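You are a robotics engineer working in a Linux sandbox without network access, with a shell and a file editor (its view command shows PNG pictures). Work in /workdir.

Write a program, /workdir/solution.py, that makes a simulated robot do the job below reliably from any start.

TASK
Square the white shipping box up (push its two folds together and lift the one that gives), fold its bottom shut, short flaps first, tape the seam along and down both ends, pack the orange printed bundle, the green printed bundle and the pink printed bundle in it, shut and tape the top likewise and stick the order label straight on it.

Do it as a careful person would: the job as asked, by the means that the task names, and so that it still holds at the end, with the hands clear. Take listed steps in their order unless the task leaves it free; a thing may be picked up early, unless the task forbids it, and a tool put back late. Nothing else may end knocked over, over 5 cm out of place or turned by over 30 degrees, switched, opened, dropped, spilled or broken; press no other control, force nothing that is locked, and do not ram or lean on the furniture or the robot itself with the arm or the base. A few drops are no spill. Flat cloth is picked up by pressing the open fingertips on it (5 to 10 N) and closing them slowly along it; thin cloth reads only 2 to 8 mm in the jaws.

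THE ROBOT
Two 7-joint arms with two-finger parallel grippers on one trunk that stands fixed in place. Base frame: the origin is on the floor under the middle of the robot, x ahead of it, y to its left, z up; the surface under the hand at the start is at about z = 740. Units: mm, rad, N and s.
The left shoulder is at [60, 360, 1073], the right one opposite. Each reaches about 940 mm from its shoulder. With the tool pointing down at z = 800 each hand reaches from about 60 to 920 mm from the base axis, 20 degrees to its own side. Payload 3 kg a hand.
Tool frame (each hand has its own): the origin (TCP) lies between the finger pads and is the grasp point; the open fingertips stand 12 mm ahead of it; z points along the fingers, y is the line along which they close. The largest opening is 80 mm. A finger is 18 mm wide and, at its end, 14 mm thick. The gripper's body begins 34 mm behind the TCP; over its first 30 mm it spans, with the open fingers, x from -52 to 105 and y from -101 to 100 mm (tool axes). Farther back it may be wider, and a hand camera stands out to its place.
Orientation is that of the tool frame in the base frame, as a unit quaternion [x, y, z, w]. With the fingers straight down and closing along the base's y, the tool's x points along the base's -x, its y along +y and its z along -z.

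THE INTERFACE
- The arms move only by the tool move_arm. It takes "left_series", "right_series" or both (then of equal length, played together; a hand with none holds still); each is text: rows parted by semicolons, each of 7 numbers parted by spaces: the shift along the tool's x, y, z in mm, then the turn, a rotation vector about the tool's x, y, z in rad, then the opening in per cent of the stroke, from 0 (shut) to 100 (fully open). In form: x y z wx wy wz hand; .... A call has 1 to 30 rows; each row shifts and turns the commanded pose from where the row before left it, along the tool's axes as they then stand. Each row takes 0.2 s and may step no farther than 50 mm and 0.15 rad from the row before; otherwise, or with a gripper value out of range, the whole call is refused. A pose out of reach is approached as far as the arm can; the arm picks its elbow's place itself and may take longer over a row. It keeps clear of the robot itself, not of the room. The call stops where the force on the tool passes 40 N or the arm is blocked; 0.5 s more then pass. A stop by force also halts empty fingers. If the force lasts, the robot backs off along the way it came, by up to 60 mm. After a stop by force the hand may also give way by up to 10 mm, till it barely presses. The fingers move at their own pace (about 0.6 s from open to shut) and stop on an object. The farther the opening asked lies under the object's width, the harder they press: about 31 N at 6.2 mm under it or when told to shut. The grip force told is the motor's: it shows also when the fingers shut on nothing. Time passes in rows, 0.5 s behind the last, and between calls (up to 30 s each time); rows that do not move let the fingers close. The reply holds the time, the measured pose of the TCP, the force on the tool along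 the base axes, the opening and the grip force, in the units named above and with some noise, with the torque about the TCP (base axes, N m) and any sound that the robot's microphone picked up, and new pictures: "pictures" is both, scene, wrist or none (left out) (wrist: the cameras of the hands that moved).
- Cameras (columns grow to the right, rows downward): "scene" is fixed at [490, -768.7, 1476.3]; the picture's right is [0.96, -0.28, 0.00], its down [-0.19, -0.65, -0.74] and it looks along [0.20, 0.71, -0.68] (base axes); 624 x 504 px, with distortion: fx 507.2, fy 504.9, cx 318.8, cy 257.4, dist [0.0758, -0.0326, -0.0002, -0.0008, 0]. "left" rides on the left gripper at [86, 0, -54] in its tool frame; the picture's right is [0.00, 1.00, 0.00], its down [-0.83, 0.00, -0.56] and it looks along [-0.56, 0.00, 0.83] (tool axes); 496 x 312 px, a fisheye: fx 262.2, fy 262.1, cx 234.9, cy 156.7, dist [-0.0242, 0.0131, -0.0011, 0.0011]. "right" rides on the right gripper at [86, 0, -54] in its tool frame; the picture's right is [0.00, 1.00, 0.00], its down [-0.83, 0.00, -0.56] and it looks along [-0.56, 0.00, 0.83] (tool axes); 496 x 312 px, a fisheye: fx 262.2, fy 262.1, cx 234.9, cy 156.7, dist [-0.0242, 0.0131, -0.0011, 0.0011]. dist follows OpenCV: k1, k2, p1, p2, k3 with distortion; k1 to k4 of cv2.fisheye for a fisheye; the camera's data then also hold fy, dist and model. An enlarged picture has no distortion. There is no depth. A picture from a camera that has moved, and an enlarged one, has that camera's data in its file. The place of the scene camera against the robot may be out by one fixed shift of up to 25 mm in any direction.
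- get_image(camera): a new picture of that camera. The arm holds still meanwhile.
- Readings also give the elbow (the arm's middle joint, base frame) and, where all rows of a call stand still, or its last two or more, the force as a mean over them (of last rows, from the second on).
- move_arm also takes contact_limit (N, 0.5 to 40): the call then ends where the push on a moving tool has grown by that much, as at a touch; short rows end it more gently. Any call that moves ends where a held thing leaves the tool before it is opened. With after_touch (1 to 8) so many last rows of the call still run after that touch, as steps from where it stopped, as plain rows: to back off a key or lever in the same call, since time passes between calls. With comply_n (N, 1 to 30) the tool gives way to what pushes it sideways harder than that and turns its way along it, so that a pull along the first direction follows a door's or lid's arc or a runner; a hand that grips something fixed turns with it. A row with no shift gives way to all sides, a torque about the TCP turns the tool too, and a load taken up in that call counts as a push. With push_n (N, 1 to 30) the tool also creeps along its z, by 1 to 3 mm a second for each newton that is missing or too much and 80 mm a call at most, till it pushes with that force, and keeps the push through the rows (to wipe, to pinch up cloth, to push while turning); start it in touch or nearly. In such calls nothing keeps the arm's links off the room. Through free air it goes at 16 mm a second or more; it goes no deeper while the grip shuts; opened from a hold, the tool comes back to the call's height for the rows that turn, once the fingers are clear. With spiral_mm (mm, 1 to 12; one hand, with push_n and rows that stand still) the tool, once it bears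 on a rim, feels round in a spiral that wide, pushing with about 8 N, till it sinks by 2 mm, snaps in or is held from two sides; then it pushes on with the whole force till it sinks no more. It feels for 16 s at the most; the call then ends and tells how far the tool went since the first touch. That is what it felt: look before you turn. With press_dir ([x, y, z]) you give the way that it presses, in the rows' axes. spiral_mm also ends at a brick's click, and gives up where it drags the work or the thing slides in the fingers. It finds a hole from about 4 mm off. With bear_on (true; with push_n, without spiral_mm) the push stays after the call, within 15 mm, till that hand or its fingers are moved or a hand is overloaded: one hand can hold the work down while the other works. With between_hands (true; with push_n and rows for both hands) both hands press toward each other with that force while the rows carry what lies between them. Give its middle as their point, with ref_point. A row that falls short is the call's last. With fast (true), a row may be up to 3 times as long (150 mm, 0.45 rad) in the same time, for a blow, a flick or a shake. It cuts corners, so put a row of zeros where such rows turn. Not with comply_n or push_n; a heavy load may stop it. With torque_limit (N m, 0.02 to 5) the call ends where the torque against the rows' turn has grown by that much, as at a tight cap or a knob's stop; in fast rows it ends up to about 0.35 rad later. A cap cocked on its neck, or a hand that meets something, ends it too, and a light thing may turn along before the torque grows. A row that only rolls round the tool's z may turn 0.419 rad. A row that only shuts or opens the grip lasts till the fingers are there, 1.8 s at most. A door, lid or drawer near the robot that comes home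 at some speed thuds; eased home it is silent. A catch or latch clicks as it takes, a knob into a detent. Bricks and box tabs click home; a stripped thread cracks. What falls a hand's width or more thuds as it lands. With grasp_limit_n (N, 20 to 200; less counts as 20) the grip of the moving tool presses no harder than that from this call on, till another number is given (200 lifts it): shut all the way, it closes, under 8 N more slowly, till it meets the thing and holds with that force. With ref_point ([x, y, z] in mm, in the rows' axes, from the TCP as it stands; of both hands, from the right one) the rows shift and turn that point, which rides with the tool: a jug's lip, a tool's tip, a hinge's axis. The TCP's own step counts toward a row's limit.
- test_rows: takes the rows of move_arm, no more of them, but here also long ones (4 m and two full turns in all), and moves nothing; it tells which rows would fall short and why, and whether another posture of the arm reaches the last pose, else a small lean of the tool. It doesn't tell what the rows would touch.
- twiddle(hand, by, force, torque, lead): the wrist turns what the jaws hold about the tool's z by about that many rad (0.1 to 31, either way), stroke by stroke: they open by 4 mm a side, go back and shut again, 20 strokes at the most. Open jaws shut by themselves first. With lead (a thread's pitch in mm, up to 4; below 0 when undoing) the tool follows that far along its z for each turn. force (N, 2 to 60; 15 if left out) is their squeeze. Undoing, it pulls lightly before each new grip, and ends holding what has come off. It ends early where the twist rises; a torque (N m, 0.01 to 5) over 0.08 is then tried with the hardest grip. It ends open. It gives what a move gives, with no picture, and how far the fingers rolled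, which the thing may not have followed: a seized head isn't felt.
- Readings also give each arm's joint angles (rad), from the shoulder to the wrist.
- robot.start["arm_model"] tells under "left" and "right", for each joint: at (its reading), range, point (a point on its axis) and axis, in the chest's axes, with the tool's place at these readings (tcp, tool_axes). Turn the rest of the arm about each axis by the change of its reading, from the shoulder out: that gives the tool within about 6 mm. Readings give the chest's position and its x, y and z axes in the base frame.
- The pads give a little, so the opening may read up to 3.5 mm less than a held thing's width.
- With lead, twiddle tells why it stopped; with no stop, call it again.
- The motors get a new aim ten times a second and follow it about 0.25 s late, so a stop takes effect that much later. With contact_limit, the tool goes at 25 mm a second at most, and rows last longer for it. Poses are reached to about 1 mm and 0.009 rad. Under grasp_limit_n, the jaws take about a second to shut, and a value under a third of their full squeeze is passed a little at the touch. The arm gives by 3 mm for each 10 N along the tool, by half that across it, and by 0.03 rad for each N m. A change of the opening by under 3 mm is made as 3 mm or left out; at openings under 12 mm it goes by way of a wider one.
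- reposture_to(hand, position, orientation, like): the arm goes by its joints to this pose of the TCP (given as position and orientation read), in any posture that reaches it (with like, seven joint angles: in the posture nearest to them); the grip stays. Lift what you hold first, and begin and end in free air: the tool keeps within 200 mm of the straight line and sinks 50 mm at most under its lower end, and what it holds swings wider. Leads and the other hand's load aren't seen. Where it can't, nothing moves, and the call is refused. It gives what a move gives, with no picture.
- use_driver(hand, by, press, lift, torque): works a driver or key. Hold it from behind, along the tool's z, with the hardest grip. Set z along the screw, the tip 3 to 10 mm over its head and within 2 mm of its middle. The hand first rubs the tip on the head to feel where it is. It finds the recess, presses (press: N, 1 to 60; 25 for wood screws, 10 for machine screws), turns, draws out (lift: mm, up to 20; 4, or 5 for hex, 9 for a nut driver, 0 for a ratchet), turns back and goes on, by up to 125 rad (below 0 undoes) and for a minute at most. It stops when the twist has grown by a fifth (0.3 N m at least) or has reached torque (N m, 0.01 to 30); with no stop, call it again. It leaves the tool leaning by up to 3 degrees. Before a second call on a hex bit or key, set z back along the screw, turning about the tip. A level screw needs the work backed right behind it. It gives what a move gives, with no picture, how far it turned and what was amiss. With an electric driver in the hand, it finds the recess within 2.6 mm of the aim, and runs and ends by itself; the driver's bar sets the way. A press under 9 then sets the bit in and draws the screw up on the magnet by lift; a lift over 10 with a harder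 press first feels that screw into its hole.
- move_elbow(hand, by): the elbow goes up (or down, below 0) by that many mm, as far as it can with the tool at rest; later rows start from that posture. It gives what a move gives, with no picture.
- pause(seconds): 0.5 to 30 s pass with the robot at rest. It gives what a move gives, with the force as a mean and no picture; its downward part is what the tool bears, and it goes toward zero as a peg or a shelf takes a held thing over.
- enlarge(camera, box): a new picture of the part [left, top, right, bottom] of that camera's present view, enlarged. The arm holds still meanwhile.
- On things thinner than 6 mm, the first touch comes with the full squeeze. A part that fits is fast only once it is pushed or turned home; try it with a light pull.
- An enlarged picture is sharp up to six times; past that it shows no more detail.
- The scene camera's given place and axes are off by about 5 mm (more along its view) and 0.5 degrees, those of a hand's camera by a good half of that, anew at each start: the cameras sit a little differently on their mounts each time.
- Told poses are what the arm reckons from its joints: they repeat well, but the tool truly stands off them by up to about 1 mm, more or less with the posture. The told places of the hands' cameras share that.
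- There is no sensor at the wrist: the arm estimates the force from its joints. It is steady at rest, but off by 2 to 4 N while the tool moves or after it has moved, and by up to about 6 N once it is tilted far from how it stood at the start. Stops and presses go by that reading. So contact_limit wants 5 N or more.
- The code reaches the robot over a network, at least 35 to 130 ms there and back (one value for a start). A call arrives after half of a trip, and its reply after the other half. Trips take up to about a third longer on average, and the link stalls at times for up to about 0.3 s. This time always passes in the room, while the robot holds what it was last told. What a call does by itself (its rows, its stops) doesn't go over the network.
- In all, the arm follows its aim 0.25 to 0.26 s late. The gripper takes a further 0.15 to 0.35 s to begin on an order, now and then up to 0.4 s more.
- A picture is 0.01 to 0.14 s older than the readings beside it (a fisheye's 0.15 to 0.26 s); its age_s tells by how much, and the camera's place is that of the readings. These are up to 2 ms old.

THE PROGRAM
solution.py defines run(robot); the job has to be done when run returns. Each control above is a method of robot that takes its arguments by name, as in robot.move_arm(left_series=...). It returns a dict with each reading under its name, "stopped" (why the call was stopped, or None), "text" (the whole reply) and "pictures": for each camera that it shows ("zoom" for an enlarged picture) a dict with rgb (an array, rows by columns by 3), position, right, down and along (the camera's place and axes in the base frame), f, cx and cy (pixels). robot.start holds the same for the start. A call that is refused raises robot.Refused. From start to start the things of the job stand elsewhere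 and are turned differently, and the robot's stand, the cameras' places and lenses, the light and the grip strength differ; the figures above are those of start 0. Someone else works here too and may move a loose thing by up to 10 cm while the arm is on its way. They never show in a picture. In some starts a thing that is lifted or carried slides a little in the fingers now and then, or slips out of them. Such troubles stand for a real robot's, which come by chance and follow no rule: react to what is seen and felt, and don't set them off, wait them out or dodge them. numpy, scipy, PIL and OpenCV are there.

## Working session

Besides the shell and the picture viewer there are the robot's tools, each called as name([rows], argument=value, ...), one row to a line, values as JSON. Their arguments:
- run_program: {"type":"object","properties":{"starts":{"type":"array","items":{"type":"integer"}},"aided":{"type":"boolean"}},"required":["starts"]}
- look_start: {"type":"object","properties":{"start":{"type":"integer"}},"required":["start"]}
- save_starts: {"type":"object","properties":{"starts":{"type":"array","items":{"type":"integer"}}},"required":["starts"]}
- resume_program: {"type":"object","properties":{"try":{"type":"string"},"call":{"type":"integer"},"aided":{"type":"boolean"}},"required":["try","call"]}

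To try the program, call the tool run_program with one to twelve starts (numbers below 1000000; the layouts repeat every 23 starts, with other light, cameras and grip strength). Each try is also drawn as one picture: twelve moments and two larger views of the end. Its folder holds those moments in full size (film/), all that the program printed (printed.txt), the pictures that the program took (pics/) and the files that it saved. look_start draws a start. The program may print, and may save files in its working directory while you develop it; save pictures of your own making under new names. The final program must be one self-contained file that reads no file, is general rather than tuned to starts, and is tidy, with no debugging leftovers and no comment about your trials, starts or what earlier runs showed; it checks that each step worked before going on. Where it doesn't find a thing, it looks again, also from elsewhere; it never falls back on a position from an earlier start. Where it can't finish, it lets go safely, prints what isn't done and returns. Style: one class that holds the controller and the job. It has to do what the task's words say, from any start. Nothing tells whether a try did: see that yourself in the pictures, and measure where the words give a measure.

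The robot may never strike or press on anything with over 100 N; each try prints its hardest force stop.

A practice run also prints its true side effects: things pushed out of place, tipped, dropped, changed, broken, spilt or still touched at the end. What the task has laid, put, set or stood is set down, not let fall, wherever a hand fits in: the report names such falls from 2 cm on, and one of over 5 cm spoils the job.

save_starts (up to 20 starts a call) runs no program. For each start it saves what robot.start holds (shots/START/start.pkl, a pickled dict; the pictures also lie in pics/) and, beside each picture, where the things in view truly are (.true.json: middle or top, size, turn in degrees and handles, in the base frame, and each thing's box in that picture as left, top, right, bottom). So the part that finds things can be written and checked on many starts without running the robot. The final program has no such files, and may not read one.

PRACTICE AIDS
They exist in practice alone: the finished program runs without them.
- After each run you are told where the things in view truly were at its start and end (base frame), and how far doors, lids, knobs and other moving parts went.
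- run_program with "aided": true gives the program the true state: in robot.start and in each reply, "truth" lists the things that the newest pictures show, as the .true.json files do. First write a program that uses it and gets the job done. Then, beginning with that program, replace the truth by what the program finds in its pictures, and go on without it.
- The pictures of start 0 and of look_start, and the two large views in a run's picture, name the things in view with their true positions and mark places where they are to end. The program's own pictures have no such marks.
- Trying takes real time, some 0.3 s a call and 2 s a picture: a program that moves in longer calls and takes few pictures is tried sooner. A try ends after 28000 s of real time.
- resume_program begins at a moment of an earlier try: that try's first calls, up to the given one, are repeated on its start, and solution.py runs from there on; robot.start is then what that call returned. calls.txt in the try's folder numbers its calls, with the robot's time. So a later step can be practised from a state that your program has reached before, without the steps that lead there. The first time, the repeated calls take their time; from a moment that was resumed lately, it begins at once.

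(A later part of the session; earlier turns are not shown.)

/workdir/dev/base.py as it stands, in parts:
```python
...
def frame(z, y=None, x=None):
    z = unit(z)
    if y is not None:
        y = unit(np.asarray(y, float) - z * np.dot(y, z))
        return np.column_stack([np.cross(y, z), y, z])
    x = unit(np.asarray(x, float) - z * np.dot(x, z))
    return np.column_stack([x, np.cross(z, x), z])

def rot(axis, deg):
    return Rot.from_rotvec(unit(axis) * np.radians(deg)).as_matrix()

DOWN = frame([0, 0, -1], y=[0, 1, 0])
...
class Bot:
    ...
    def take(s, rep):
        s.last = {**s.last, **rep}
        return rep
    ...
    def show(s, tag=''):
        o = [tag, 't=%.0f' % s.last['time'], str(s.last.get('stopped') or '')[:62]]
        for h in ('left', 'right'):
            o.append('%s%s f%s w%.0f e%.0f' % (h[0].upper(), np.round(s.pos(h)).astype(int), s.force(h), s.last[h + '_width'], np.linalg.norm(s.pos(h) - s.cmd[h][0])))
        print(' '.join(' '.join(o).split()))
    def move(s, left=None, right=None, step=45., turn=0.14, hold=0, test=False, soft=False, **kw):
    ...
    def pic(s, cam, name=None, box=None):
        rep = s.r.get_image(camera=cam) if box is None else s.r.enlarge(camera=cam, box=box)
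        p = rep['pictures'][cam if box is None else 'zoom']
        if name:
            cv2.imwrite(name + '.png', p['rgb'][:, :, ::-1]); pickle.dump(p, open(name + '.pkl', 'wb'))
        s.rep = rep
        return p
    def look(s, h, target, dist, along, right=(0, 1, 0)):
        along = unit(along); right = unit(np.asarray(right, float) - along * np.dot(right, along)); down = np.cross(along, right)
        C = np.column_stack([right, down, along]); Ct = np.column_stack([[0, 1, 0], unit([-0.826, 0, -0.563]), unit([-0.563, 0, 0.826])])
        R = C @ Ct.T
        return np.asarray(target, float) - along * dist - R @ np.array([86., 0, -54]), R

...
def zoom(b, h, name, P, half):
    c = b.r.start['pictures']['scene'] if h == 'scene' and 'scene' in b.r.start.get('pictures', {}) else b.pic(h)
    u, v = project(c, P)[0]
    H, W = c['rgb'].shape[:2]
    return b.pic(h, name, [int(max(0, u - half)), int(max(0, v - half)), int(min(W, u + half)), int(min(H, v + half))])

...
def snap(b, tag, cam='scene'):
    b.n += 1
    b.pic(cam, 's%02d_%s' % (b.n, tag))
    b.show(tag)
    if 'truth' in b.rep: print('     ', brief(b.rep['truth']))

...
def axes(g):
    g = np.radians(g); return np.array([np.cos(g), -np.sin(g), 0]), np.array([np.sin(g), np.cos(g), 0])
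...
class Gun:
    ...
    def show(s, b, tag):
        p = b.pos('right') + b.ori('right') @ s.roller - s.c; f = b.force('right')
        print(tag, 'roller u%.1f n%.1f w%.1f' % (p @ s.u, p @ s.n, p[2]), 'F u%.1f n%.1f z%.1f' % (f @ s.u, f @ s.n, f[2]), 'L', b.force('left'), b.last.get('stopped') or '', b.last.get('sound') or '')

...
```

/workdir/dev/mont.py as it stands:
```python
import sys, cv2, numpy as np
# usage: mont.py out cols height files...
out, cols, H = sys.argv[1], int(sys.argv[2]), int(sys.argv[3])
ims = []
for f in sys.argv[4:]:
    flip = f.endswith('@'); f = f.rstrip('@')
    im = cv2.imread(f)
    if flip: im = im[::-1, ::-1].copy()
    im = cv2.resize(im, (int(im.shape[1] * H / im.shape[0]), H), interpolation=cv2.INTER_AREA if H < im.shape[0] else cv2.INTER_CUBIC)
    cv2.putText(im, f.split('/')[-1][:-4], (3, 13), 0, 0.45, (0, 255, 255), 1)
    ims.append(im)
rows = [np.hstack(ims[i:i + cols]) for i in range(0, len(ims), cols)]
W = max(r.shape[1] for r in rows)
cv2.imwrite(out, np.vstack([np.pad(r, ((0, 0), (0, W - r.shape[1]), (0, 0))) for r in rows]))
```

View /tmp/m.png

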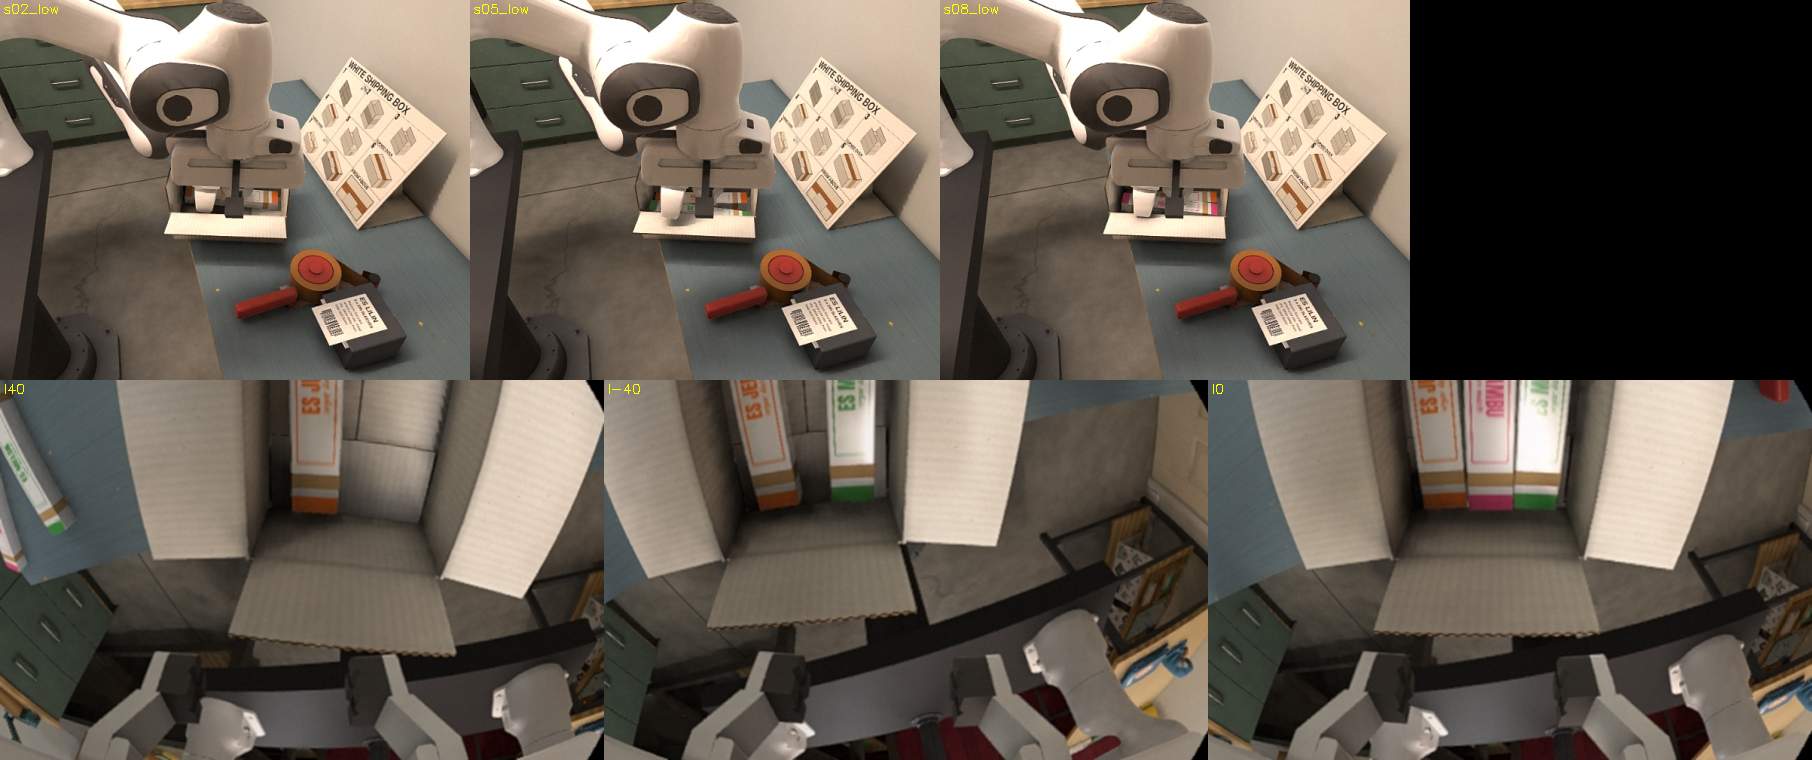

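```bash
cd /workdir; cat > dev/e1.py <<'EOF'
def job(b, robot):
    u, n = axes(19); c = np.array([647, -81.5, 830.])
    def f(sg, v, w, t=0):
        R = rot(np.cross(Z, sg * u), t if sg > 0 else 5) @ frame(-Z, x=-sg * n)
        inner = np.sign(R[:, 1] @ (-sg * u))
        return (c + sg * (135 - v) * u + w * Z - R @ [0, 40 * inner, 12], R, 100)
    def both(f, seq, **k): b.move(left=[f(-1, *q) for q in seq], right=[f(1, *q) for q in seq], **k)
    both(f, [(-26, 130, -10), (-26, 50, -10)]); snap(b, 'near')
    both(f, [(8, 45, -5), (20, 25, 0), (22, 0), (21, -21)], step=6, hold=1); snap(b, 'fold')
    b.take(robot.pause(seconds=30)); b.take(robot.pause(seconds=30))
    both(f, [(22, 0), (20, 60, -5), (20, 130, -10)], step=10); snap(b, 'short')
    c[2] = 832.5
    def g(sg, psi, t, gap=0, r=66):
        R = rot(np.cross(Z, sg * n), t) @ frame(-Z, x=sg * n); a = np.radians(psi)
        e = np.cos(a) * Z - np.sin(a) * sg * n; m = np.sin(a) * Z + np.cos(a) * sg * n
        if psi < -t: T = 80 * e + (80 - r) * R[:, 2] + (1.7 + gap) * R[:, 0]
        else: T = r * e + (1.7 + gap) * m
        return (c + sg * 81.7 * n + T + 9 * R[:, 0] * (1 if psi < 45 else (1 if psi < 90 - t else 1)) - 12 * R[:, 2], R, 0)
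    def go(s, **k): b.move(left=[g(1, *q) for q in s], right=[g(-1, *q) for q in s], **k)
    b.move(left=(g(1, -79, 25, 20)[0] + 130 * Z,) + g(1, -79, 25)[1:], right=(g(-1, -79, 25, 20)[0] + 130 * Z,) + g(-1, -79, 25)[1:])
    go([(-79, 25, 15)], step=20); go([(-79, 25, -1)], step=4, hold=1); snap(b, 'touch')
    for seg in ([-75, -70, -65], [-60, -55, -50, -45], [-40, -35, -30, -25, -20], [-15, -10, -5, 0]):
        go([(a, 25 if a < -20 else 15 - a / 2, -1.5) for a in seg], step=6, hold=1); snap(b, 'p%d' % seg[-1])
    for seg in ([5, 10, 15, 20], [25, 30, 35, 40, 45], [50, 55, 60, 65, 70], [75, 80, 85, 90, 93]):
        go([(a, 15 + a / 9, -1.5 - a / 45, 64 - max(0, a - 45) * 0.33) for a in seg], step=6, hold=1); snap(b, 'p%d' % seg[-1])
    b.take(robot.pause(seconds=30))
    go([(a, 22, 0, 48) for a in (80, 70, 60, 50, 30)] + [(10, 15, 0, 130)], step=10); snap(b, 'lrel')
EOF
cat dev/base.py dev/e1.py > solution.py
```

```text
(no output)
```

resume_program(try="041_start0", call=275, aided=true)

```text
start 0: the program ran to its end; ended at 705 s after 24 calls; force stops 2, the hardest at 50 N; side effects: order box back top is still touched; order box front top is still touched; picture: runs/042_start0/film.png
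truly, at the start (base frame, mm): white shipping box middle [703.0, 70.0, 742.0], turned -90.0 degrees; orange printed bundle middle [728.0, 265.0, 754.0], turned 1.0 degrees; white shipping box inside top [663.0, 70.0, 823.0], turned -90.0 degrees; green printed bundle middle [734.0, 340.0, 754.0], turned -1.0 degrees; pink printed bundle middle [692.0, 502.0, 754.0], turned 147.0 degrees; order label middle [773.0, -465.0, 815.0], turned -90.0 degrees; white shipping box right bottom flap middle [621.0, -145.0, 745.0], turned to -0.0 degrees (shut 90.0, open 0.0); white shipping box right wall middle [703.0, -145.0, 745.0], turned to 2.0 degrees (shut 90.0, open 0.0); red tape gun middle [742.0, -326.0, 769.0], turned 2.0 degrees; white shipping box back bottom flap middle [617.0, -90.0, 751.0], turned to 0.0 degrees (shut 90.0, open 0.0); white shipping box back wall middle [703.0, -90.0, 751.0], turned to 178.0 degrees (shut 90.0, open 0.0); white shipping box right top flap middle [785.0, -145.0, 745.0], turned to -0.0 degrees (shut 90.0, open 0.0); white shipping box back top flap middle [789.0, -90.0, 751.0], turned to 0.0 degrees (shut 90.0, open 0.0); white shipping box left bottom flap middle [621.0, 125.0, 748.0], turned to 0.0 degrees (shut 90.0, open 0.0); label feeder middle [799.0, -465.0, 777.0], turned -90.0 degrees; white shipping box left wall middle [703.0, 125.0, 748.0], turned to 2.0 degrees (shut 90.0, open 0.0)
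truly, at the end (base frame, mm): white shipping box middle [626.0, -158.0, 787.0], turned 161.0 degrees; orange printed bundle middle [729.0, 285.0, 754.0], turned -4.0 degrees; white shipping box inside top [652.0, -81.0, 748.0], turned 161.0 degrees; green printed bundle middle [733.0, 334.0, 754.0], turned -2.0 degrees; pink printed bundle middle [655.0, -77.0, 761.0], turned 160.0 degrees; order label middle [773.0, -465.0, 815.0], turned -90.0 degrees; white shipping box back top flap middle [675.0, -11.0, 873.0], turned to 12.4 degrees (shut 90.0, open 0.0); white shipping box front top flap middle [628.0, -150.0, 873.0], turned to 12.3 degrees (shut 90.0, open 0.0); white shipping box back wall middle [678.0, -3.0, 787.0], turned to 90.1 degrees (shut 90.0, open 0.0); white shipping box left top flap middle [744.0, -112.0, 838.0], turned to 77.6 degrees (shut 90.0, open 0.0); white shipping box right top flap middle [560.0, -50.0, 838.0], turned to 78.1 degrees (shut 90.0, open 0.0); white shipping box back bottom flap middle [665.0, -42.0, 742.0], turned to 90.0 degrees (shut 90.0, open 0.0); white shipping box front bottom flap middle [639.0, -120.0, 742.0], turned to 90.0 degrees (shut 90.0, open 0.0); white shipping box left wall middle [781.0, -124.0, 787.0], turned to 89.9 degrees (shut 90.0, open 0.0); white shipping box right wall middle [522.0, -37.0, 787.0], turned to 89.9 degrees (shut 90.0, open 0.0); white shipping box left bottom flap middle [743.0, -111.0, 745.0], turned to 89.7 degrees (shut 90.0, open 0.0)
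truly, parts that move: white shipping box right bottom flap turns from 90 (shut) to 0 (open) degrees: -0 at the start, -0 to 90.2 on the way, 89.8 at the end; white shipping box right wall turns from 90 (shut) to 0 (open) degrees: 2 at the start, 2 to 89.9 on the way, 89.9 at the end; white shipping box back bottom flap turns from 90 (shut) to 0 (open) degrees: 0 at the start, 0 to 90.2 on the way, 90 at the end; white shipping box back wall turns from 90 (shut) to 0 (open) degrees: 178 at the start, 90.1 to 178 on the way, 90.1 at the end; white shipping box right top flap turns from 90 (shut) to 0 (open) degrees: -0 at the start, -0 to 129 on the way, 78.1 at the end; white shipping box back top flap turns from 90 (shut) to 0 (open) degrees: 0 at the start, -81.4 to 12.8 on the way, 12.4 at the end; white shipping box left bottom flap turns from 90 (shut) to 0 (open) degrees: 0 at the start, 0 to 90.7 on the way, 89.7 at the end; white shipping box left wall turns from 90 (shut) to 0 (open) degrees: 2 at the start, 2 to 89.9 on the way, 89.9 at the end
near t=617 L[456 -17 888] f[-1. 0.6 0.5] w80 e1 R[ 835 -147 899] f[ 1.7 -1.4 0.6] w80 e1
      BOX[620, -165, 787] y162 t90 Bw=91 btf=-78 ftf=-79 lbf=90 ltf=5 lw=89 rbf=90 rtf=0 rw=89
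fold t=621 L[502 -32 821] f[ 1.1 -0.9 6.9] w80 e4 R[ 793 -131 826] f[0.5 0.2 7.2] w80 e5
      BOX[622, -166, 787] y162 t90 Bw=91 bbf=90 btf=-78 fbf=90 lbf=90 ltf=126 lw=89 rbf=90 rtf=128 rw=89
short t=687 L[500 -32 968] f[-0.2 -0.3 -0.3] w80 e2 R[ 791 -132 979] f[ 2.4 -0.5 -0.2] w80 e1
      BOX[621, -166, 787] y162 t90 Bw=91 bbf=90 btf=-78 ftf=-79 lbf=90 ltf=77 lw=89 rbf=90 rtf=78 rw=89
touch t=692 L[702 77 842] f[-0.8 2. -1.1] w0 e0 R[ 592 -241 843] f[-0.9 -0.5 -0.9] w0 e1
      BOX[623, -162, 787] y161 t90 Bw=91 bbf=90 btf=-78 fbf=90 ftf=-76 lbf=90 ltf=77 rbf=90 rtf=78
p-65 t=694 L[700 72 861] f[-0.7 1.7 -2.2] w0 e1 R[ 594 -235 861] f[-0.6 -0.2 -0.1] w0 e1
      BOX[623, -162, 787] y161 t90 Bw=91 bbf=90 btf=-65 fbf=90 ftf=-62 lbf=90 ltf=77 rbf=90 rtf=78
p-45 t=696 L[695 56 884] f[ 0. 3. -2.2] w0 e1 R[ 600 -220 884] f[-0.9 -1.3 -0.4] w0 e1
      BOX[622, -162, 787] y161 t90 Bw=91 bbf=90 btf=-45 fbf=90 ftf=-42 ltf=77 lw=89 rbf=90 rtf=78 rw=89
p-20 t=699 L[686 30 902] f[ 1.2 3.9 -1.9] w0 e1 R[ 609 -193 903] f[-1.4 -2.1 -1.3] w0 e1
      BOX[623, -163, 788] y161 t90 Bw=91 bbf=90 btf=-21 fbf=90 ftf=-16 ltf=77 lw=89 rbf=90 rtf=78 rw=89
p0 t=702 L[678 7 908] f[ 0.1 3.1 -0.5] w0 e1 R[ 617 -171 909] f[-1.5 -1.7 0.8] w0 e2
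      BOX[623, -163, 787] y161 t90 Bw=91 bbf=90 btf=-2 fbf=90 ftf=4 ltf=77 lw=89 rbf=90 rtf=78 rw=89
p20 t=704 L[676 -4 904] f[ 4.4 20.3 3.4] w0 e12 R[ 622 -158 905] f[-10.1 -19.5 8.2] w0 e9
      BOX[624, -159, 787] y162 t90 Bw=90 bbf=90 btf=13 fbf=90 ftf=13 lbf=90 ltf=78 lw=90 rtf=78 rw=90
FAIL t=705 stopped in row 3 (right hand): the force on the tool passed it L[679 -3 904] f[1.5 4.3 1.5] w0 e0 R[ 625 -158 904] f[-1.1 -4.3 2.5] w0 e0
FAILED stopped in row 3 (right hand): the force on the tool passed its limit at 50 N (the readings are from after the stop); the commanded pose is now the measured one
failed t=705 stopped in row 3 (right hand): the force on the tool passed it L[679 -3 904] f[1.5 4.3 1.5] w0 e0 R[ 625 -158 904] f[-1.1 -4.3 2.5] w0 e0
      BOX[626, -158, 787] y161 t90 Bw=90 bbf=90 btf=12 fbf=90 ftf=12 lbf=90 ltf=78 lw=90 rtf=78 rw=90
```

View /workdir/runs/042_start0/film.png

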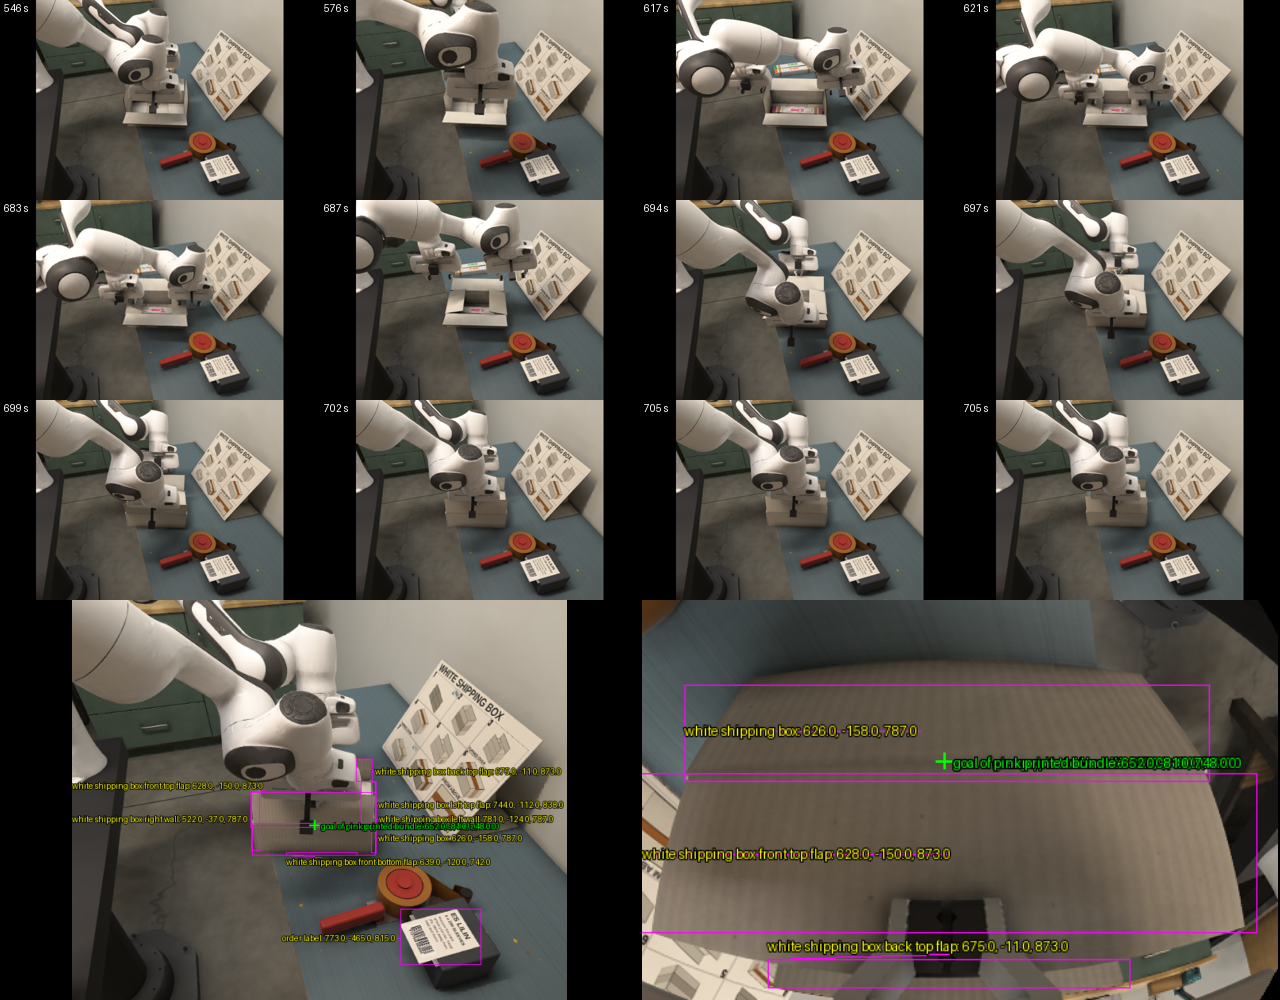

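```bash
cd /workdir; sed -n '234,300p' runs/042_start0/calls.txt | tr '\n' ';'; echo; sed -n '234,275p' runs/041_start0/calls.txt | tr '\n' ';'
```

```text
234 545.9 s get_image;235 547.7 s move_arm;236 550.6 s move_arm;237 552.0 s move_arm;238 553.9 s move_arm;239 555.4 s move_arm;240 556.5 s move_arm;241 560.5 s move_arm;242 560.5 s get_image;243 561.6 s move_arm;244 561.7 s get_image;245 563.6 s move_arm;246 565.8 s move_arm;247 565.9 s get_image;248 565.9 s get_image;249 568.9 s move_arm;250 570.3 s move_arm;251 572.6 s move_arm;252 574.1 s move_arm;253 576.3 s move_arm;254 581.6 s move_arm;255 581.7 s get_image;256 584.8 s move_arm;257 584.8 s get_image;258 586.6 s move_arm;259 588.8 s move_arm;260 588.8 s get_image;261 588.9 s get_image;262 593.1 s move_arm;263 594.4 s move_arm;264 596.2 s move_arm;265 597.7 s move_arm;266 599.8 s move_arm;267 606.4 s move_arm;268 607.2 s move_arm;269 607.2 s get_image;270 608.9 s move_arm;271 609.0 s get_image;272 610.8 s move_arm;273 612.9 s move_arm;274 613.0 s get_image;275 613.0 s get_image;276 616.6 s move_arm;277 616.6 s get_image;278 621.4 s move_arm;279 621.5 s get_image;280 652.0 s pause;281 682.6 s pause;282 686.9 s move_arm;283 687.0 s get_image;284 688.8 s move_arm;285 690.7 s move_arm;286 692.2 s move_arm;287 692.3 s get_image;288 694.1 s move_arm;289 694.1 s get_image;290 696.5 s move_arm;291 696.6 s get_image;292 699.2 s move_arm;293 699.2 s get_image;294 701.6 s move_arm;295 701.7 s get_image;296 703.5 s move_arm;297 703.5 s get_image;298 704.6 s move_arm;299 704.7 s get_image;
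234 545.9 s get_image;235 547.7 s move_arm;236 550.6 s move_arm;237 552.0 s move_arm;238 553.9 s move_arm;239 555.4 s move_arm;240 557.6 s move_arm;241 561.7 s move_arm;242 561.8 s get_image;243 565.0 s move_arm;244 565.1 s get_image;245 566.9 s move_arm;246 569.0 s move_arm;247 569.1 s get_image;248 569.2 s get_image;249 572.9 s move_arm;250 574.3 s move_arm;251 576.2 s move_arm;252 577.6 s move_arm;253 579.7 s move_arm;254 585.1 s move_arm;255 585.1 s get_image;256 587.3 s move_arm;257 587.3 s get_image;258 589.3 s move_arm;259 591.5 s move_arm;260 591.5 s get_image;261 591.6 s get_image;262 595.8 s move_arm;263 597.1 s move_arm;264 598.9 s move_arm;265 600.2 s move_arm;266 602.4 s move_arm;267 609.0 s move_arm;268 609.9 s move_arm;269 609.9 s get_image;270 612.7 s move_arm;271 612.8 s get_image;272 614.6 s move_arm;273 616.9 s move_arm;274 616.9 s get_image;275 617.0 s get_image;
```

```bash
cd /workdir; cat > dev/e1.py <<'EOF'
def job(b, robot):
    b.pic('scene'); T = {t['name'].replace('white shipping box', '').strip(): t for t in b.rep['truth']}
    print([(k, t['centre']) for k, t in T.items() if 'bundle' in k])
    yaw = 180 - T['']['yaw']; u, n = axes(yaw); c = np.array([*T['']['centre'][:2], 832.5]) + 81.7 * n; print(c, yaw)
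    def g(sg, psi, t, gap=0, r=66):
        R = rot(np.cross(Z, sg * n), t) @ frame(-Z, x=sg * n); a = np.radians(psi)
        e = np.cos(a) * Z - np.sin(a) * sg * n; m = np.sin(a) * Z + np.cos(a) * sg * n
        if psi < -t: T = 80 * e + (80 - r) * R[:, 2] + (1.7 + gap) * R[:, 0]
        else: T = r * e + (1.7 + gap) * m
        return (c + sg * 81.7 * n + T + 9 * R[:, 0] - 12 * R[:, 2], R, 0)
    def L(s, **k): b.move(left=[g(1, *q) for q in s], **k)
    def Rr(s, **k): b.move(right=[g(-1, *q) for q in s], **k)
    RA = frame(-Z, x=-n); A = lambda z: (np.array([*c[:2], z + 12]) - 25 * n, RA, 0)
    b.move(left=(g(1, -79, 25, 20)[0] + 130 * Z,) + g(1, -79, 25)[1:], right=A(940))
    b.move(right=A(830)); b.move(right=A(772), step=5, hold=2); snap(b, 'clamp')
    L([(-79, 25, 15)], step=20); L([(-79, 25, -1)], step=4)
    L([(a, 25, -1) for a in range(-70, 1, 10)], step=6, hold=1); snap(b, 'p0')
    L([(a, 25 + a / 2, -1, 62) for a in range(10, 41, 10)], step=6, hold=1); snap(b, 'p40')
    b.move(right=[A(900), (A(960)[0] - 100 * n,)], step=15); snap(b, 'unclamp')
    L([(a, 45 - (a - 40) * 0.3, -2, 62 - (a - 40) * 0.4) for a in range(50, 91, 10)] + [(90, 30, -9, 42)], step=6, hold=1); snap(b, 'p90')
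    b.move(right=(g(-1, -79, 25, 20)[0] + 100 * Z,) + g(-1, -79, 25)[1:]); Rr([(-79, 25, 15)], step=20); Rr([(-79, 25, -1)], step=4)
    Rr([(a, 25, -1) for a in range(-70, 1, 10)], step=6, hold=1); snap(b, 'q0')
    Rr([(a, 25, -1, 62) for a in range(10, 41, 10)], step=6, hold=1); snap(b, 'q40')
    Rr([(a, 25, -2, 62 - (a - 40) * 0.3) for a in range(50, 91, 10)] + [(90, 25, -6, 47)], step=6, hold=1); snap(b, 'q90')
    b.take(robot.pause(seconds=30))
    s = [(a, 25, 0, 48) for a in (80, 70, 60, 50, 30)] + [(10, 25, 0, 130)]
    b.move(left=[g(1, *q) for q in s], right=[g(-1, *q) for q in s], step=10); snap(b, 'lrel')
EOF
cat dev/base.py dev/e1.py > solution.py
```

```text
(no output)
```

resume_program(try="042_start0", call=283, aided=true)

```text
start 0: the program ran to its end; ended at 763 s after 27 calls; force stops 0; side effects: none; picture: runs/043_start0/film.png
truly, at the start (base frame, mm): white shipping box middle [703.0, 70.0, 742.0], turned -90.0 degrees; orange printed bundle middle [728.0, 265.0, 754.0], turned 1.0 degrees; white shipping box inside top [663.0, 70.0, 823.0], turned -90.0 degrees; green printed bundle middle [734.0, 340.0, 754.0], turned -1.0 degrees; pink printed bundle middle [692.0, 502.0, 754.0], turned 147.0 degrees; order label middle [773.0, -465.0, 815.0], turned -90.0 degrees; white shipping box right bottom flap middle [621.0, -145.0, 745.0], turned to -0.0 degrees (shut 90.0, open 0.0); white shipping box right wall middle [703.0, -145.0, 745.0], turned to 2.0 degrees (shut 90.0, open 0.0); red tape gun middle [742.0, -326.0, 769.0], turned 2.0 degrees; white shipping box back bottom flap middle [617.0, -90.0, 751.0], turned to 0.0 degrees (shut 90.0, open 0.0); white shipping box back wall middle [703.0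, -90.0, 751.0], turned to 178.0 degrees (shut 90.0, open 0.0); white shipping box right top flap middle [785.0, -145.0, 745.0], turned to -0.0 degrees (shut 90.0, open 0.0); white shipping box back top flap middle [789.0, -90.0, 751.0], turned to 0.0 degrees (shut 90.0, open 0.0); white shipping box left bottom flap middle [621.0, 125.0, 748.0], turned to 0.0 degrees (shut 90.0, open 0.0); label feeder middle [799.0, -465.0, 777.0], turned -90.0 degrees; white shipping box left wall middle [703.0, 125.0, 748.0], turned to 2.0 degrees (shut 90.0, open 0.0)
truly, at the end (base frame, mm): white shipping box middle [621.0, -162.0, 787.0], turned 161.0 degrees; orange printed bundle middle [729.0, 285.0, 754.0], turned -4.0 degrees; white shipping box inside top [648.0, -85.0, 748.0], turned 161.0 degrees; green printed bundle middle [733.0, 334.0, 754.0], turned -2.0 degrees; pink printed bundle middle [651.0, -80.0, 761.0], turned 160.0 degrees; order label middle [773.0, -465.0, 815.0], turned -90.0 degrees; white shipping box back top flap middle [666.0, -26.0, 868.0], turned to 30.5 degrees (shut 90.0, open 0.0); white shipping box front top flap middle [628.0, -143.0, 868.0], turned to 29.9 degrees (shut 90.0, open 0.0); white shipping box right top flap middle [556.0, -52.0, 832.0], turned to 86.6 degrees (shut 90.0, open 0.0); white shipping box back wall middle [673.0, -7.0, 787.0], turned to 91.1 degrees (shut 90.0, open 0.0); white shipping box left top flap middle [738.0, -117.0, 832.0], turned to 86.5 degrees (shut 90.0, open 0.0); white shipping box back bottom flap middle [659.0, -45.0, 742.0], turned to 90.1 degrees (shut 90.0, open 0.0); white shipping box front bottom flap middle [635.0, -124.0, 742.0], turned to 90.1 degrees (shut 90.0, open 0.0); white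 shipping box right wall middle [518.0, -39.0, 787.0], turned to 88.9 degrees (shut 90.0, open 0.0); white shipping box left wall middle [776.0, -130.0, 787.0], turned to 88.9 degrees (shut 90.0, open 0.0); white shipping box right bottom flap middle [556.0, -52.0, 746.0], turned to 89.8 degrees (shut 90.0, open 0.0)
truly, parts that move: white shipping box right bottom flap turns from 90 (shut) to 0 (open) degrees: -0 at the start, -0 to 90 on the way, 89.8 at the end; white shipping box right wall turns from 90 (shut) to 0 (open) degrees: 2 at the start, 2 to 88.9 on the way, 88.9 at the end; white shipping box back bottom flap turns from 90 (shut) to 0 (open) degrees: 0 at the start, 0 to 90.1 on the way, 90.1 at the end; white shipping box back wall turns from 90 (shut) to 0 (open) degrees: 178 at the start, 91.1 to 178 on the way, 91.1 at the end; white shipping box right top flap turns from 90 (shut) to 0 (open) degrees: -0 at the start, -0 to 129 on the way, 86.6 at the end; white shipping box back top flap turns from 90 (shut) to 0 (open) degrees: 0 at the start, -78.6 to 90.3 on the way, 30.5 at the end; white shipping box left bottom flap turns from 90 (shut) to 0 (open) degrees: 0 at the start, 0 to 90 on the way, 89.8 at the end; white shipping box left wall turns from 90 (shut) to 0 (open) degrees: 2 at the start, 2 to 88.9 on the way, 88.9 at the end
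[('orange printed bundle', [729.0, 285.0, 754.0]), ('green printed bundle', [733.0, 334.0, 754.0]), ('pink printed bundle', [650.0, -84.0, 761.0])]
[646.2 -88.3 832.5] 18.0
clamp t=693 L[704 90 963] f[-0.3 0.3 -0.8] w0 e0 R[ 639 -112 788] f[ 0.3 -1.2 5.4] w0 e4
      BOX[621, -166, 787] y162 t90 Bw=91 bbf=90 btf=-78 fbf=90 ftf=-86 lbf=90 ltf=101 lw=89 rbf=90 rtf=101
p0 t=702 L[677 3 906] f[-0.2 4.2 -1.3] w0 e1 R[ 639 -112 787] f[ 0.5 -1. 4.3] w0 e3
      BOX[621, -166, 787] y162 t90 Bw=91 bbf=90 btf=1 fbf=90 ftf=-87 lbf=90 ltf=102 lw=89 rbf=90 rtf=102
p40 t=704 L[665 -34 884] f[-0.5 3.5 -0.4] w0 e1 R[ 639 -112 787] f[ 0.6 -1. 4. ] w0 e3
      BOX[621, -166, 787] y162 t90 Bw=91 bbf=90 btf=41 fbf=90 ftf=-87 lbf=90 ltf=102 lw=89 rbf=90 rtf=102
unclamp t=708 L[665 -34 884] f[-1.2 3.9 0.5] w0 e2 R[ 608 -207 973] f[0.5 0.3 0.2] w0 e1
      BOX[621, -166, 787] y162 t90 Bw=91 bbf=90 btf=41 fbf=90 ftf=-79 lbf=90 ltf=85 lw=89 rtf=88 rw=89
p90 t=712 L[662 -42 849] f[-12.1 -2.1 34.4] w0 e19 R[ 607 -207 973] f[0.8 0.1 0.3] w0 e1
      BOX[620, -162, 788] y161 t90 Bw=91 bbf=90 btf=90 fbf=90 ftf=-79 lbf=90 ltf=90 lw=89 rbf=90 rtf=90
q0 t=722 L[662 -42 849] f[-11. -2.1 34. ] w0 e19 R[ 617 -179 906] f[-0.1 -1.4 -0.2] w0 e1
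      BOX[621, -162, 787] y161 t90 Bw=91 bbf=90 btf=90 fbf=90 ftf=-2 lbf=90 ltf=90 lw=89 rbf=90 rtf=90
q40 t=724 L[663 -42 849] f[-10.8 -2.2 33.9] w0 e19 R[ 629 -141 889] f[ 1.1 -2.1 1.4] w0 e1
      BOX[621, -162, 787] y161 t90 Bw=91 bbf=90 btf=90 fbf=90 ftf=38 lbf=90 ltf=90 lw=89 rbf=90 rtf=90
q90 t=727 L[663 -42 849] f[-9.2 -3.4 32.9] w0 e19 R[ 633 -130 849] f[-1.9 6.1 24.1] w0 e14
      BOX[621, -162, 787] y161 t90 Bw=91 bbf=90 btf=90 fbf=90 ftf=90 lbf=90 ltf=90 lw=89 rbf=90 rtf=90
lrel t=762 L[669 -18 968] f[-0.2 1.3 -1.8] w0 e0 R[ 623 -159 968] f[ 0.2 0.5 -0.8] w0 e0
      BOX[621, -162, 787] y161 t90 Bw=91 bbf=90 btf=30 fbf=90 ftf=30 ltf=86 lw=89 rbf=90 rtf=87 rw=89
```

```bash
cd /workdir; cat > dev/e1.py <<'EOF'
def job(b, robot):
    b.move(left=[([600, 250, 1050],)], right=[([560, -400, 1050], DOWN, 60)])
    b.pic('scene')
    for t in b.rep['truth']:
        if 'label' in t['name']: print(t)
    T = np.array([750, -465, 815.])
    zoom(b, 'scene', 'z0', T + [20, 0, 0], 75)
    p, R = b.look('right', T + [20, 0, -20], 230, [0.75, 0.1, -0.55], right=[0, -1, 0]); R = R
    b.move(right=(p, R), soft=True); b.show('look'); b.pic('right', 'r1'); zoom(b, 'right', 'r2', T + [0, 0, -10], 80)
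    zoom(b, 'scene', 'z1', [1000, -130, 790], 50)
EOF
cat dev/base.py dev/e1.py > solution.py; tail -1 runs/043_start0/calls.txt
```

```text
310 762.5 s get_image
```

resume_program(try="043_start0", call=310, aided=true)

```text
start 0: the program ran to its end; ended at 771 s after 8 calls; force stops 0; side effects: none; picture: runs/044_start0/film.png
truly, at the start (base frame, mm): white shipping box middle [703.0, 70.0, 742.0], turned -90.0 degrees; orange printed bundle middle [728.0, 265.0, 754.0], turned 1.0 degrees; white shipping box inside top [663.0, 70.0, 823.0], turned -90.0 degrees; green printed bundle middle [734.0, 340.0, 754.0], turned -1.0 degrees; pink printed bundle middle [692.0, 502.0, 754.0], turned 147.0 degrees; order label middle [773.0, -465.0, 815.0], turned -90.0 degrees; white shipping box right bottom flap middle [621.0, -145.0, 745.0], turned to -0.0 degrees (shut 90.0, open 0.0); white shipping box right wall middle [703.0, -145.0, 745.0], turned to 2.0 degrees (shut 90.0, open 0.0); red tape gun middle [742.0, -326.0, 769.0], turned 2.0 degrees; white shipping box back bottom flap middle [617.0, -90.0, 751.0], turned to 0.0 degrees (shut 90.0, open 0.0); white shipping box back wall middle [703.0, -90.0, 751.0], turned to 178.0 degrees (shut 90.0, open 0.0); white shipping box right top flap middle [785.0, -145.0, 745.0], turned to -0.0 degrees (shut 90.0, open 0.0); white shipping box back top flap middle [789.0, -90.0, 751.0], turned to 0.0 degrees (shut 90.0, open 0.0); white shipping box left bottom flap middle [621.0, 125.0, 748.0], turned to 0.0 degrees (shut 90.0, open 0.0); label feeder middle [799.0, -465.0, 777.0], turned -90.0 degrees; white shipping box left wall middle [703.0, 125.0, 748.0], turned to 2.0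 degrees (shut 90.0, open 0.0)
truly, at the end (base frame, mm): white shipping box middle [621.0, -162.0, 787.0], turned 161.0 degrees; orange printed bundle middle [729.0, 285.0, 754.0], turned -4.0 degrees; white shipping box inside top [648.0, -85.0, 748.0], turned 161.0 degrees; green printed bundle middle [733.0, 334.0, 754.0], turned -2.0 degrees; pink printed bundle middle [651.0, -80.0, 761.0], turned 160.0 degrees; order label middle [773.0, -465.0, 815.0], turned -90.0 degrees; label feeder middle [799.0, -465.0, 777.0], turned -90.0 degrees; red tape gun middle [735.0, -345.0, 769.0], turned 3.0 degrees; white shipping box back top flap middle [666.0, -26.0, 868.0], turned to 30.5 degrees (shut 90.0, open 0.0); white shipping box front top flap middle [628.0, -143.0, 868.0], turned to 29.9 degrees (shut 90.0, open 0.0); white shipping box front bottom flap middle [635.0, -124.0, 742.0], turned to 90.1 degrees (shut 90.0, open 0.0); white shipping box back wall middle [673.0, -7.0, 787.0], turned to 91.1 degrees (shut 90.0, open 0.0); white shipping box right top flap middle [556.0, -52.0, 832.0], turned to 86.6 degrees (shut 90.0, open 0.0); white shipping box left top flap middle [738.0, -117.0, 832.0], turned to 86.5 degrees (shut 90.0, open 0.0); white shipping box left wall middle [776.0, -130.0, 787.0], turned to 88.9 degrees (shut 90.0, open 0.0); white shipping box left bottom flap middle [737.0, -117.0, 746.0], turned to 89.8 degrees (shut 90.0, open 0.0)
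truly, parts that move: white shipping box right bottom flap turns from 90 (shut) to 0 (open) degrees: -0 at the start, -0 to 89.8 on the way, 89.8 at the end; white shipping box right wall turns from 90 (shut) to 0 (open) degrees: 2 at the start, 2 to 88.9 on the way, 88.9 at the end; white shipping box back bottom flap turns from 90 (shut) to 0 (open) degrees: 0 at the start, 0 to 90.1 on the way, 90.1 at the end; white shipping box back wall turns from 90 (shut) to 0 (open) degrees: 178 at the start, 91.1 to 178 on the way, 91.1 at the end; white shipping box right top flap turns from 90 (shut) to 0 (open) degrees: -0 at the start, -0 to 102.3 on the way, 86.6 at the end; white shipping box back top flap turns from 90 (shut) to 0 (open) degrees: 0 at the start, -78.4 to 90.3 on the way, 30.5 at the end; white shipping box left bottom flap turns from 90 (shut) to 0 (open) degrees: 0 at the start, 0 to 89.8 on the way, 89.8 at the end; white shipping box left wall turns from 90 (shut) to 0 (open) degrees: 2 at the start, 2 to 88.9 on the way, 88.9 at the end
{'name': 'order label', 'centre': [773.0, -465.0, 815.0], 'size': [76.0, 114.0, 0.0], 'yaw': -90.0, 'tilt': 0, 'foot_top_z': [814.0, 816.0]}
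{'name': 'label feeder', 'centre': [799.0, -465.0, 777.0], 'size': [120.0, 118.0, 75.0], 'yaw': -90.0, 'tilt': 0, 'foot_top_z': [740.0, 815.0]}
look t=770 L[ 601 249 1051] f[-0.5 0.7 -1.6] w0 e2 R[ 636 -480 842] f[-1.4 -1.9 -4.3] w48 e1
```

```bash
cd /workdir; cd runs/044_start0; python ../../dev/mont.py /tmp/m.png 2 480 z0.png r1.png r2.png z1.png
```

```text
(no output)
```

View /tmp/m.png

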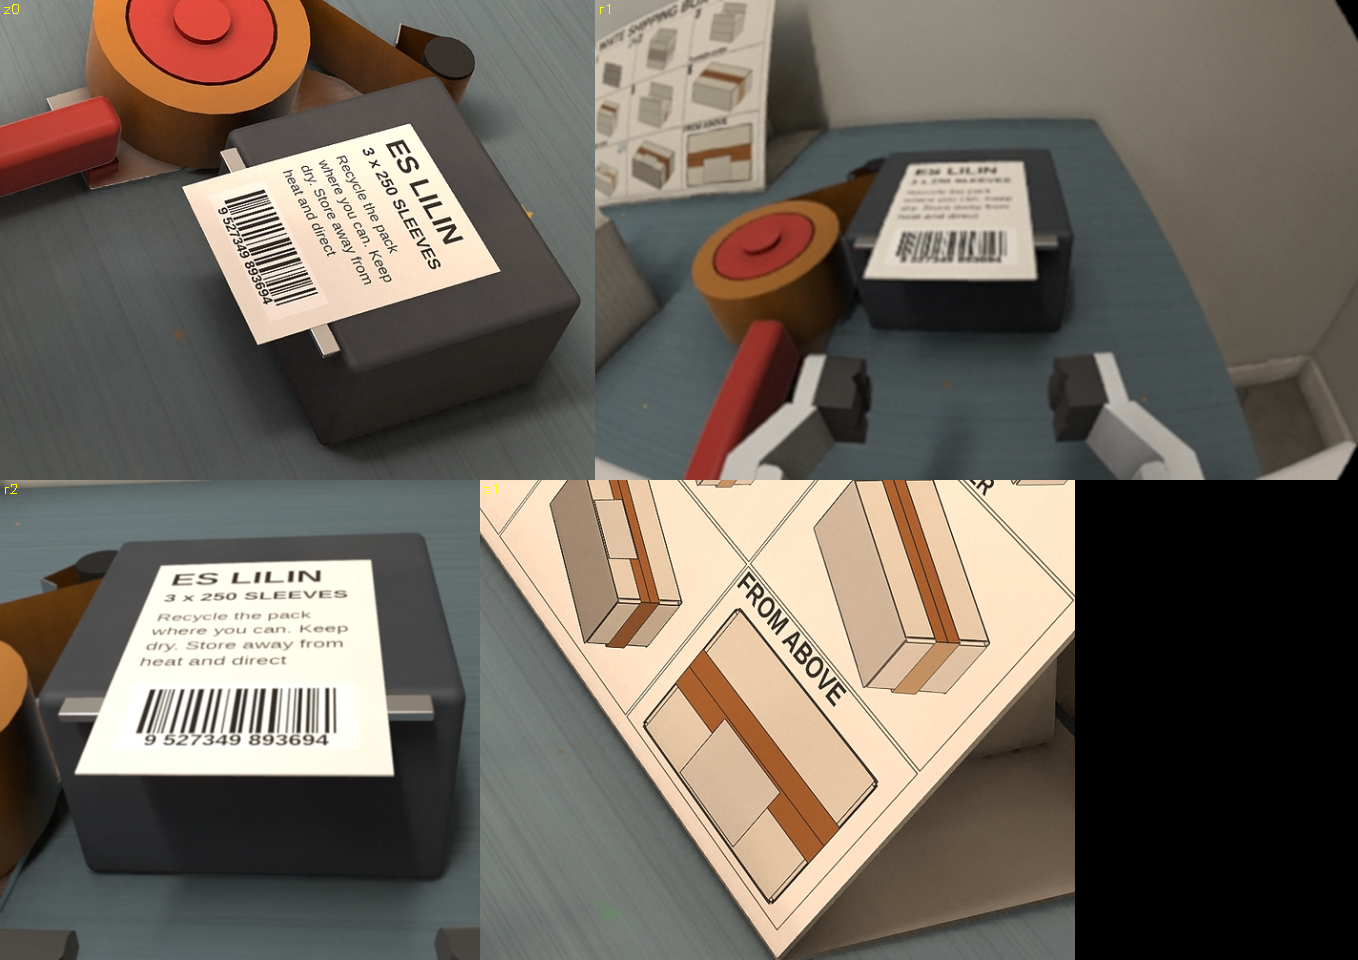

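```bash
cd /workdir; cat > dev/e1.py <<'EOF'
def lab(b, tag, P, half=60):
    zoom(b, 'scene', tag, P, half); b.show(tag); b.pic('scene')
    for t in b.rep['truth']:
        if 'label' in t['name']: print('    ', t['name'], t['centre'], t['yaw'], t['tilt'], t['foot_top_z'], t['size'])
def job(b, robot):
    X = np.array([1., 0, 0]); bar = np.array([737, -465, 815.])
    def Rp(th): return frame(np.cos(np.radians(th)) * X - np.sin(np.radians(th)) * Z, x=[0, 1, 0])
    R = Rp(32); P = bar - 16 * R[:, 2]
    b.move(right=[([600, -465, 950], DOWN), ([620, -465, 950], Rp(90)), (P - 80 * R[:, 2] + 20 * Z, R, 50), (P - 30 * R[:, 2] - 3 * Z,)]); print(b.last['right_joint angles'])
    b.move(right=(P - 3 * Z,), step=4, hold=1); lab(b, 'a', bar)
    b.move(right=(P, R, 0), hold=5); lab(b, 'b', bar)
    b.move(right=(P + [-5, 0, 20],), step=3, hold=1); lab(b, 'c', bar)
    b.move(right=(P + [0, 0, 50],), step=3, hold=1); lab(b, 'd', bar + [20, 0, 30], 75)
    b.move(right=(P + [0, 0, 120],), step=5, hold=1); lab(b, 'e', bar + [20, 0, 70], 90)
    b.move(right=(P + [0, 0, 170], Rp(70)), step=10, hold=3); lab(b, 'f', bar + [20, 0, 120], 90)
    b.pic('right', 'r1')
EOF
cat dev/base.py dev/e1.py > solution.py; tail -1 runs/044_start0/calls.txt
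```

```text
318 770.8 s enlarge
```

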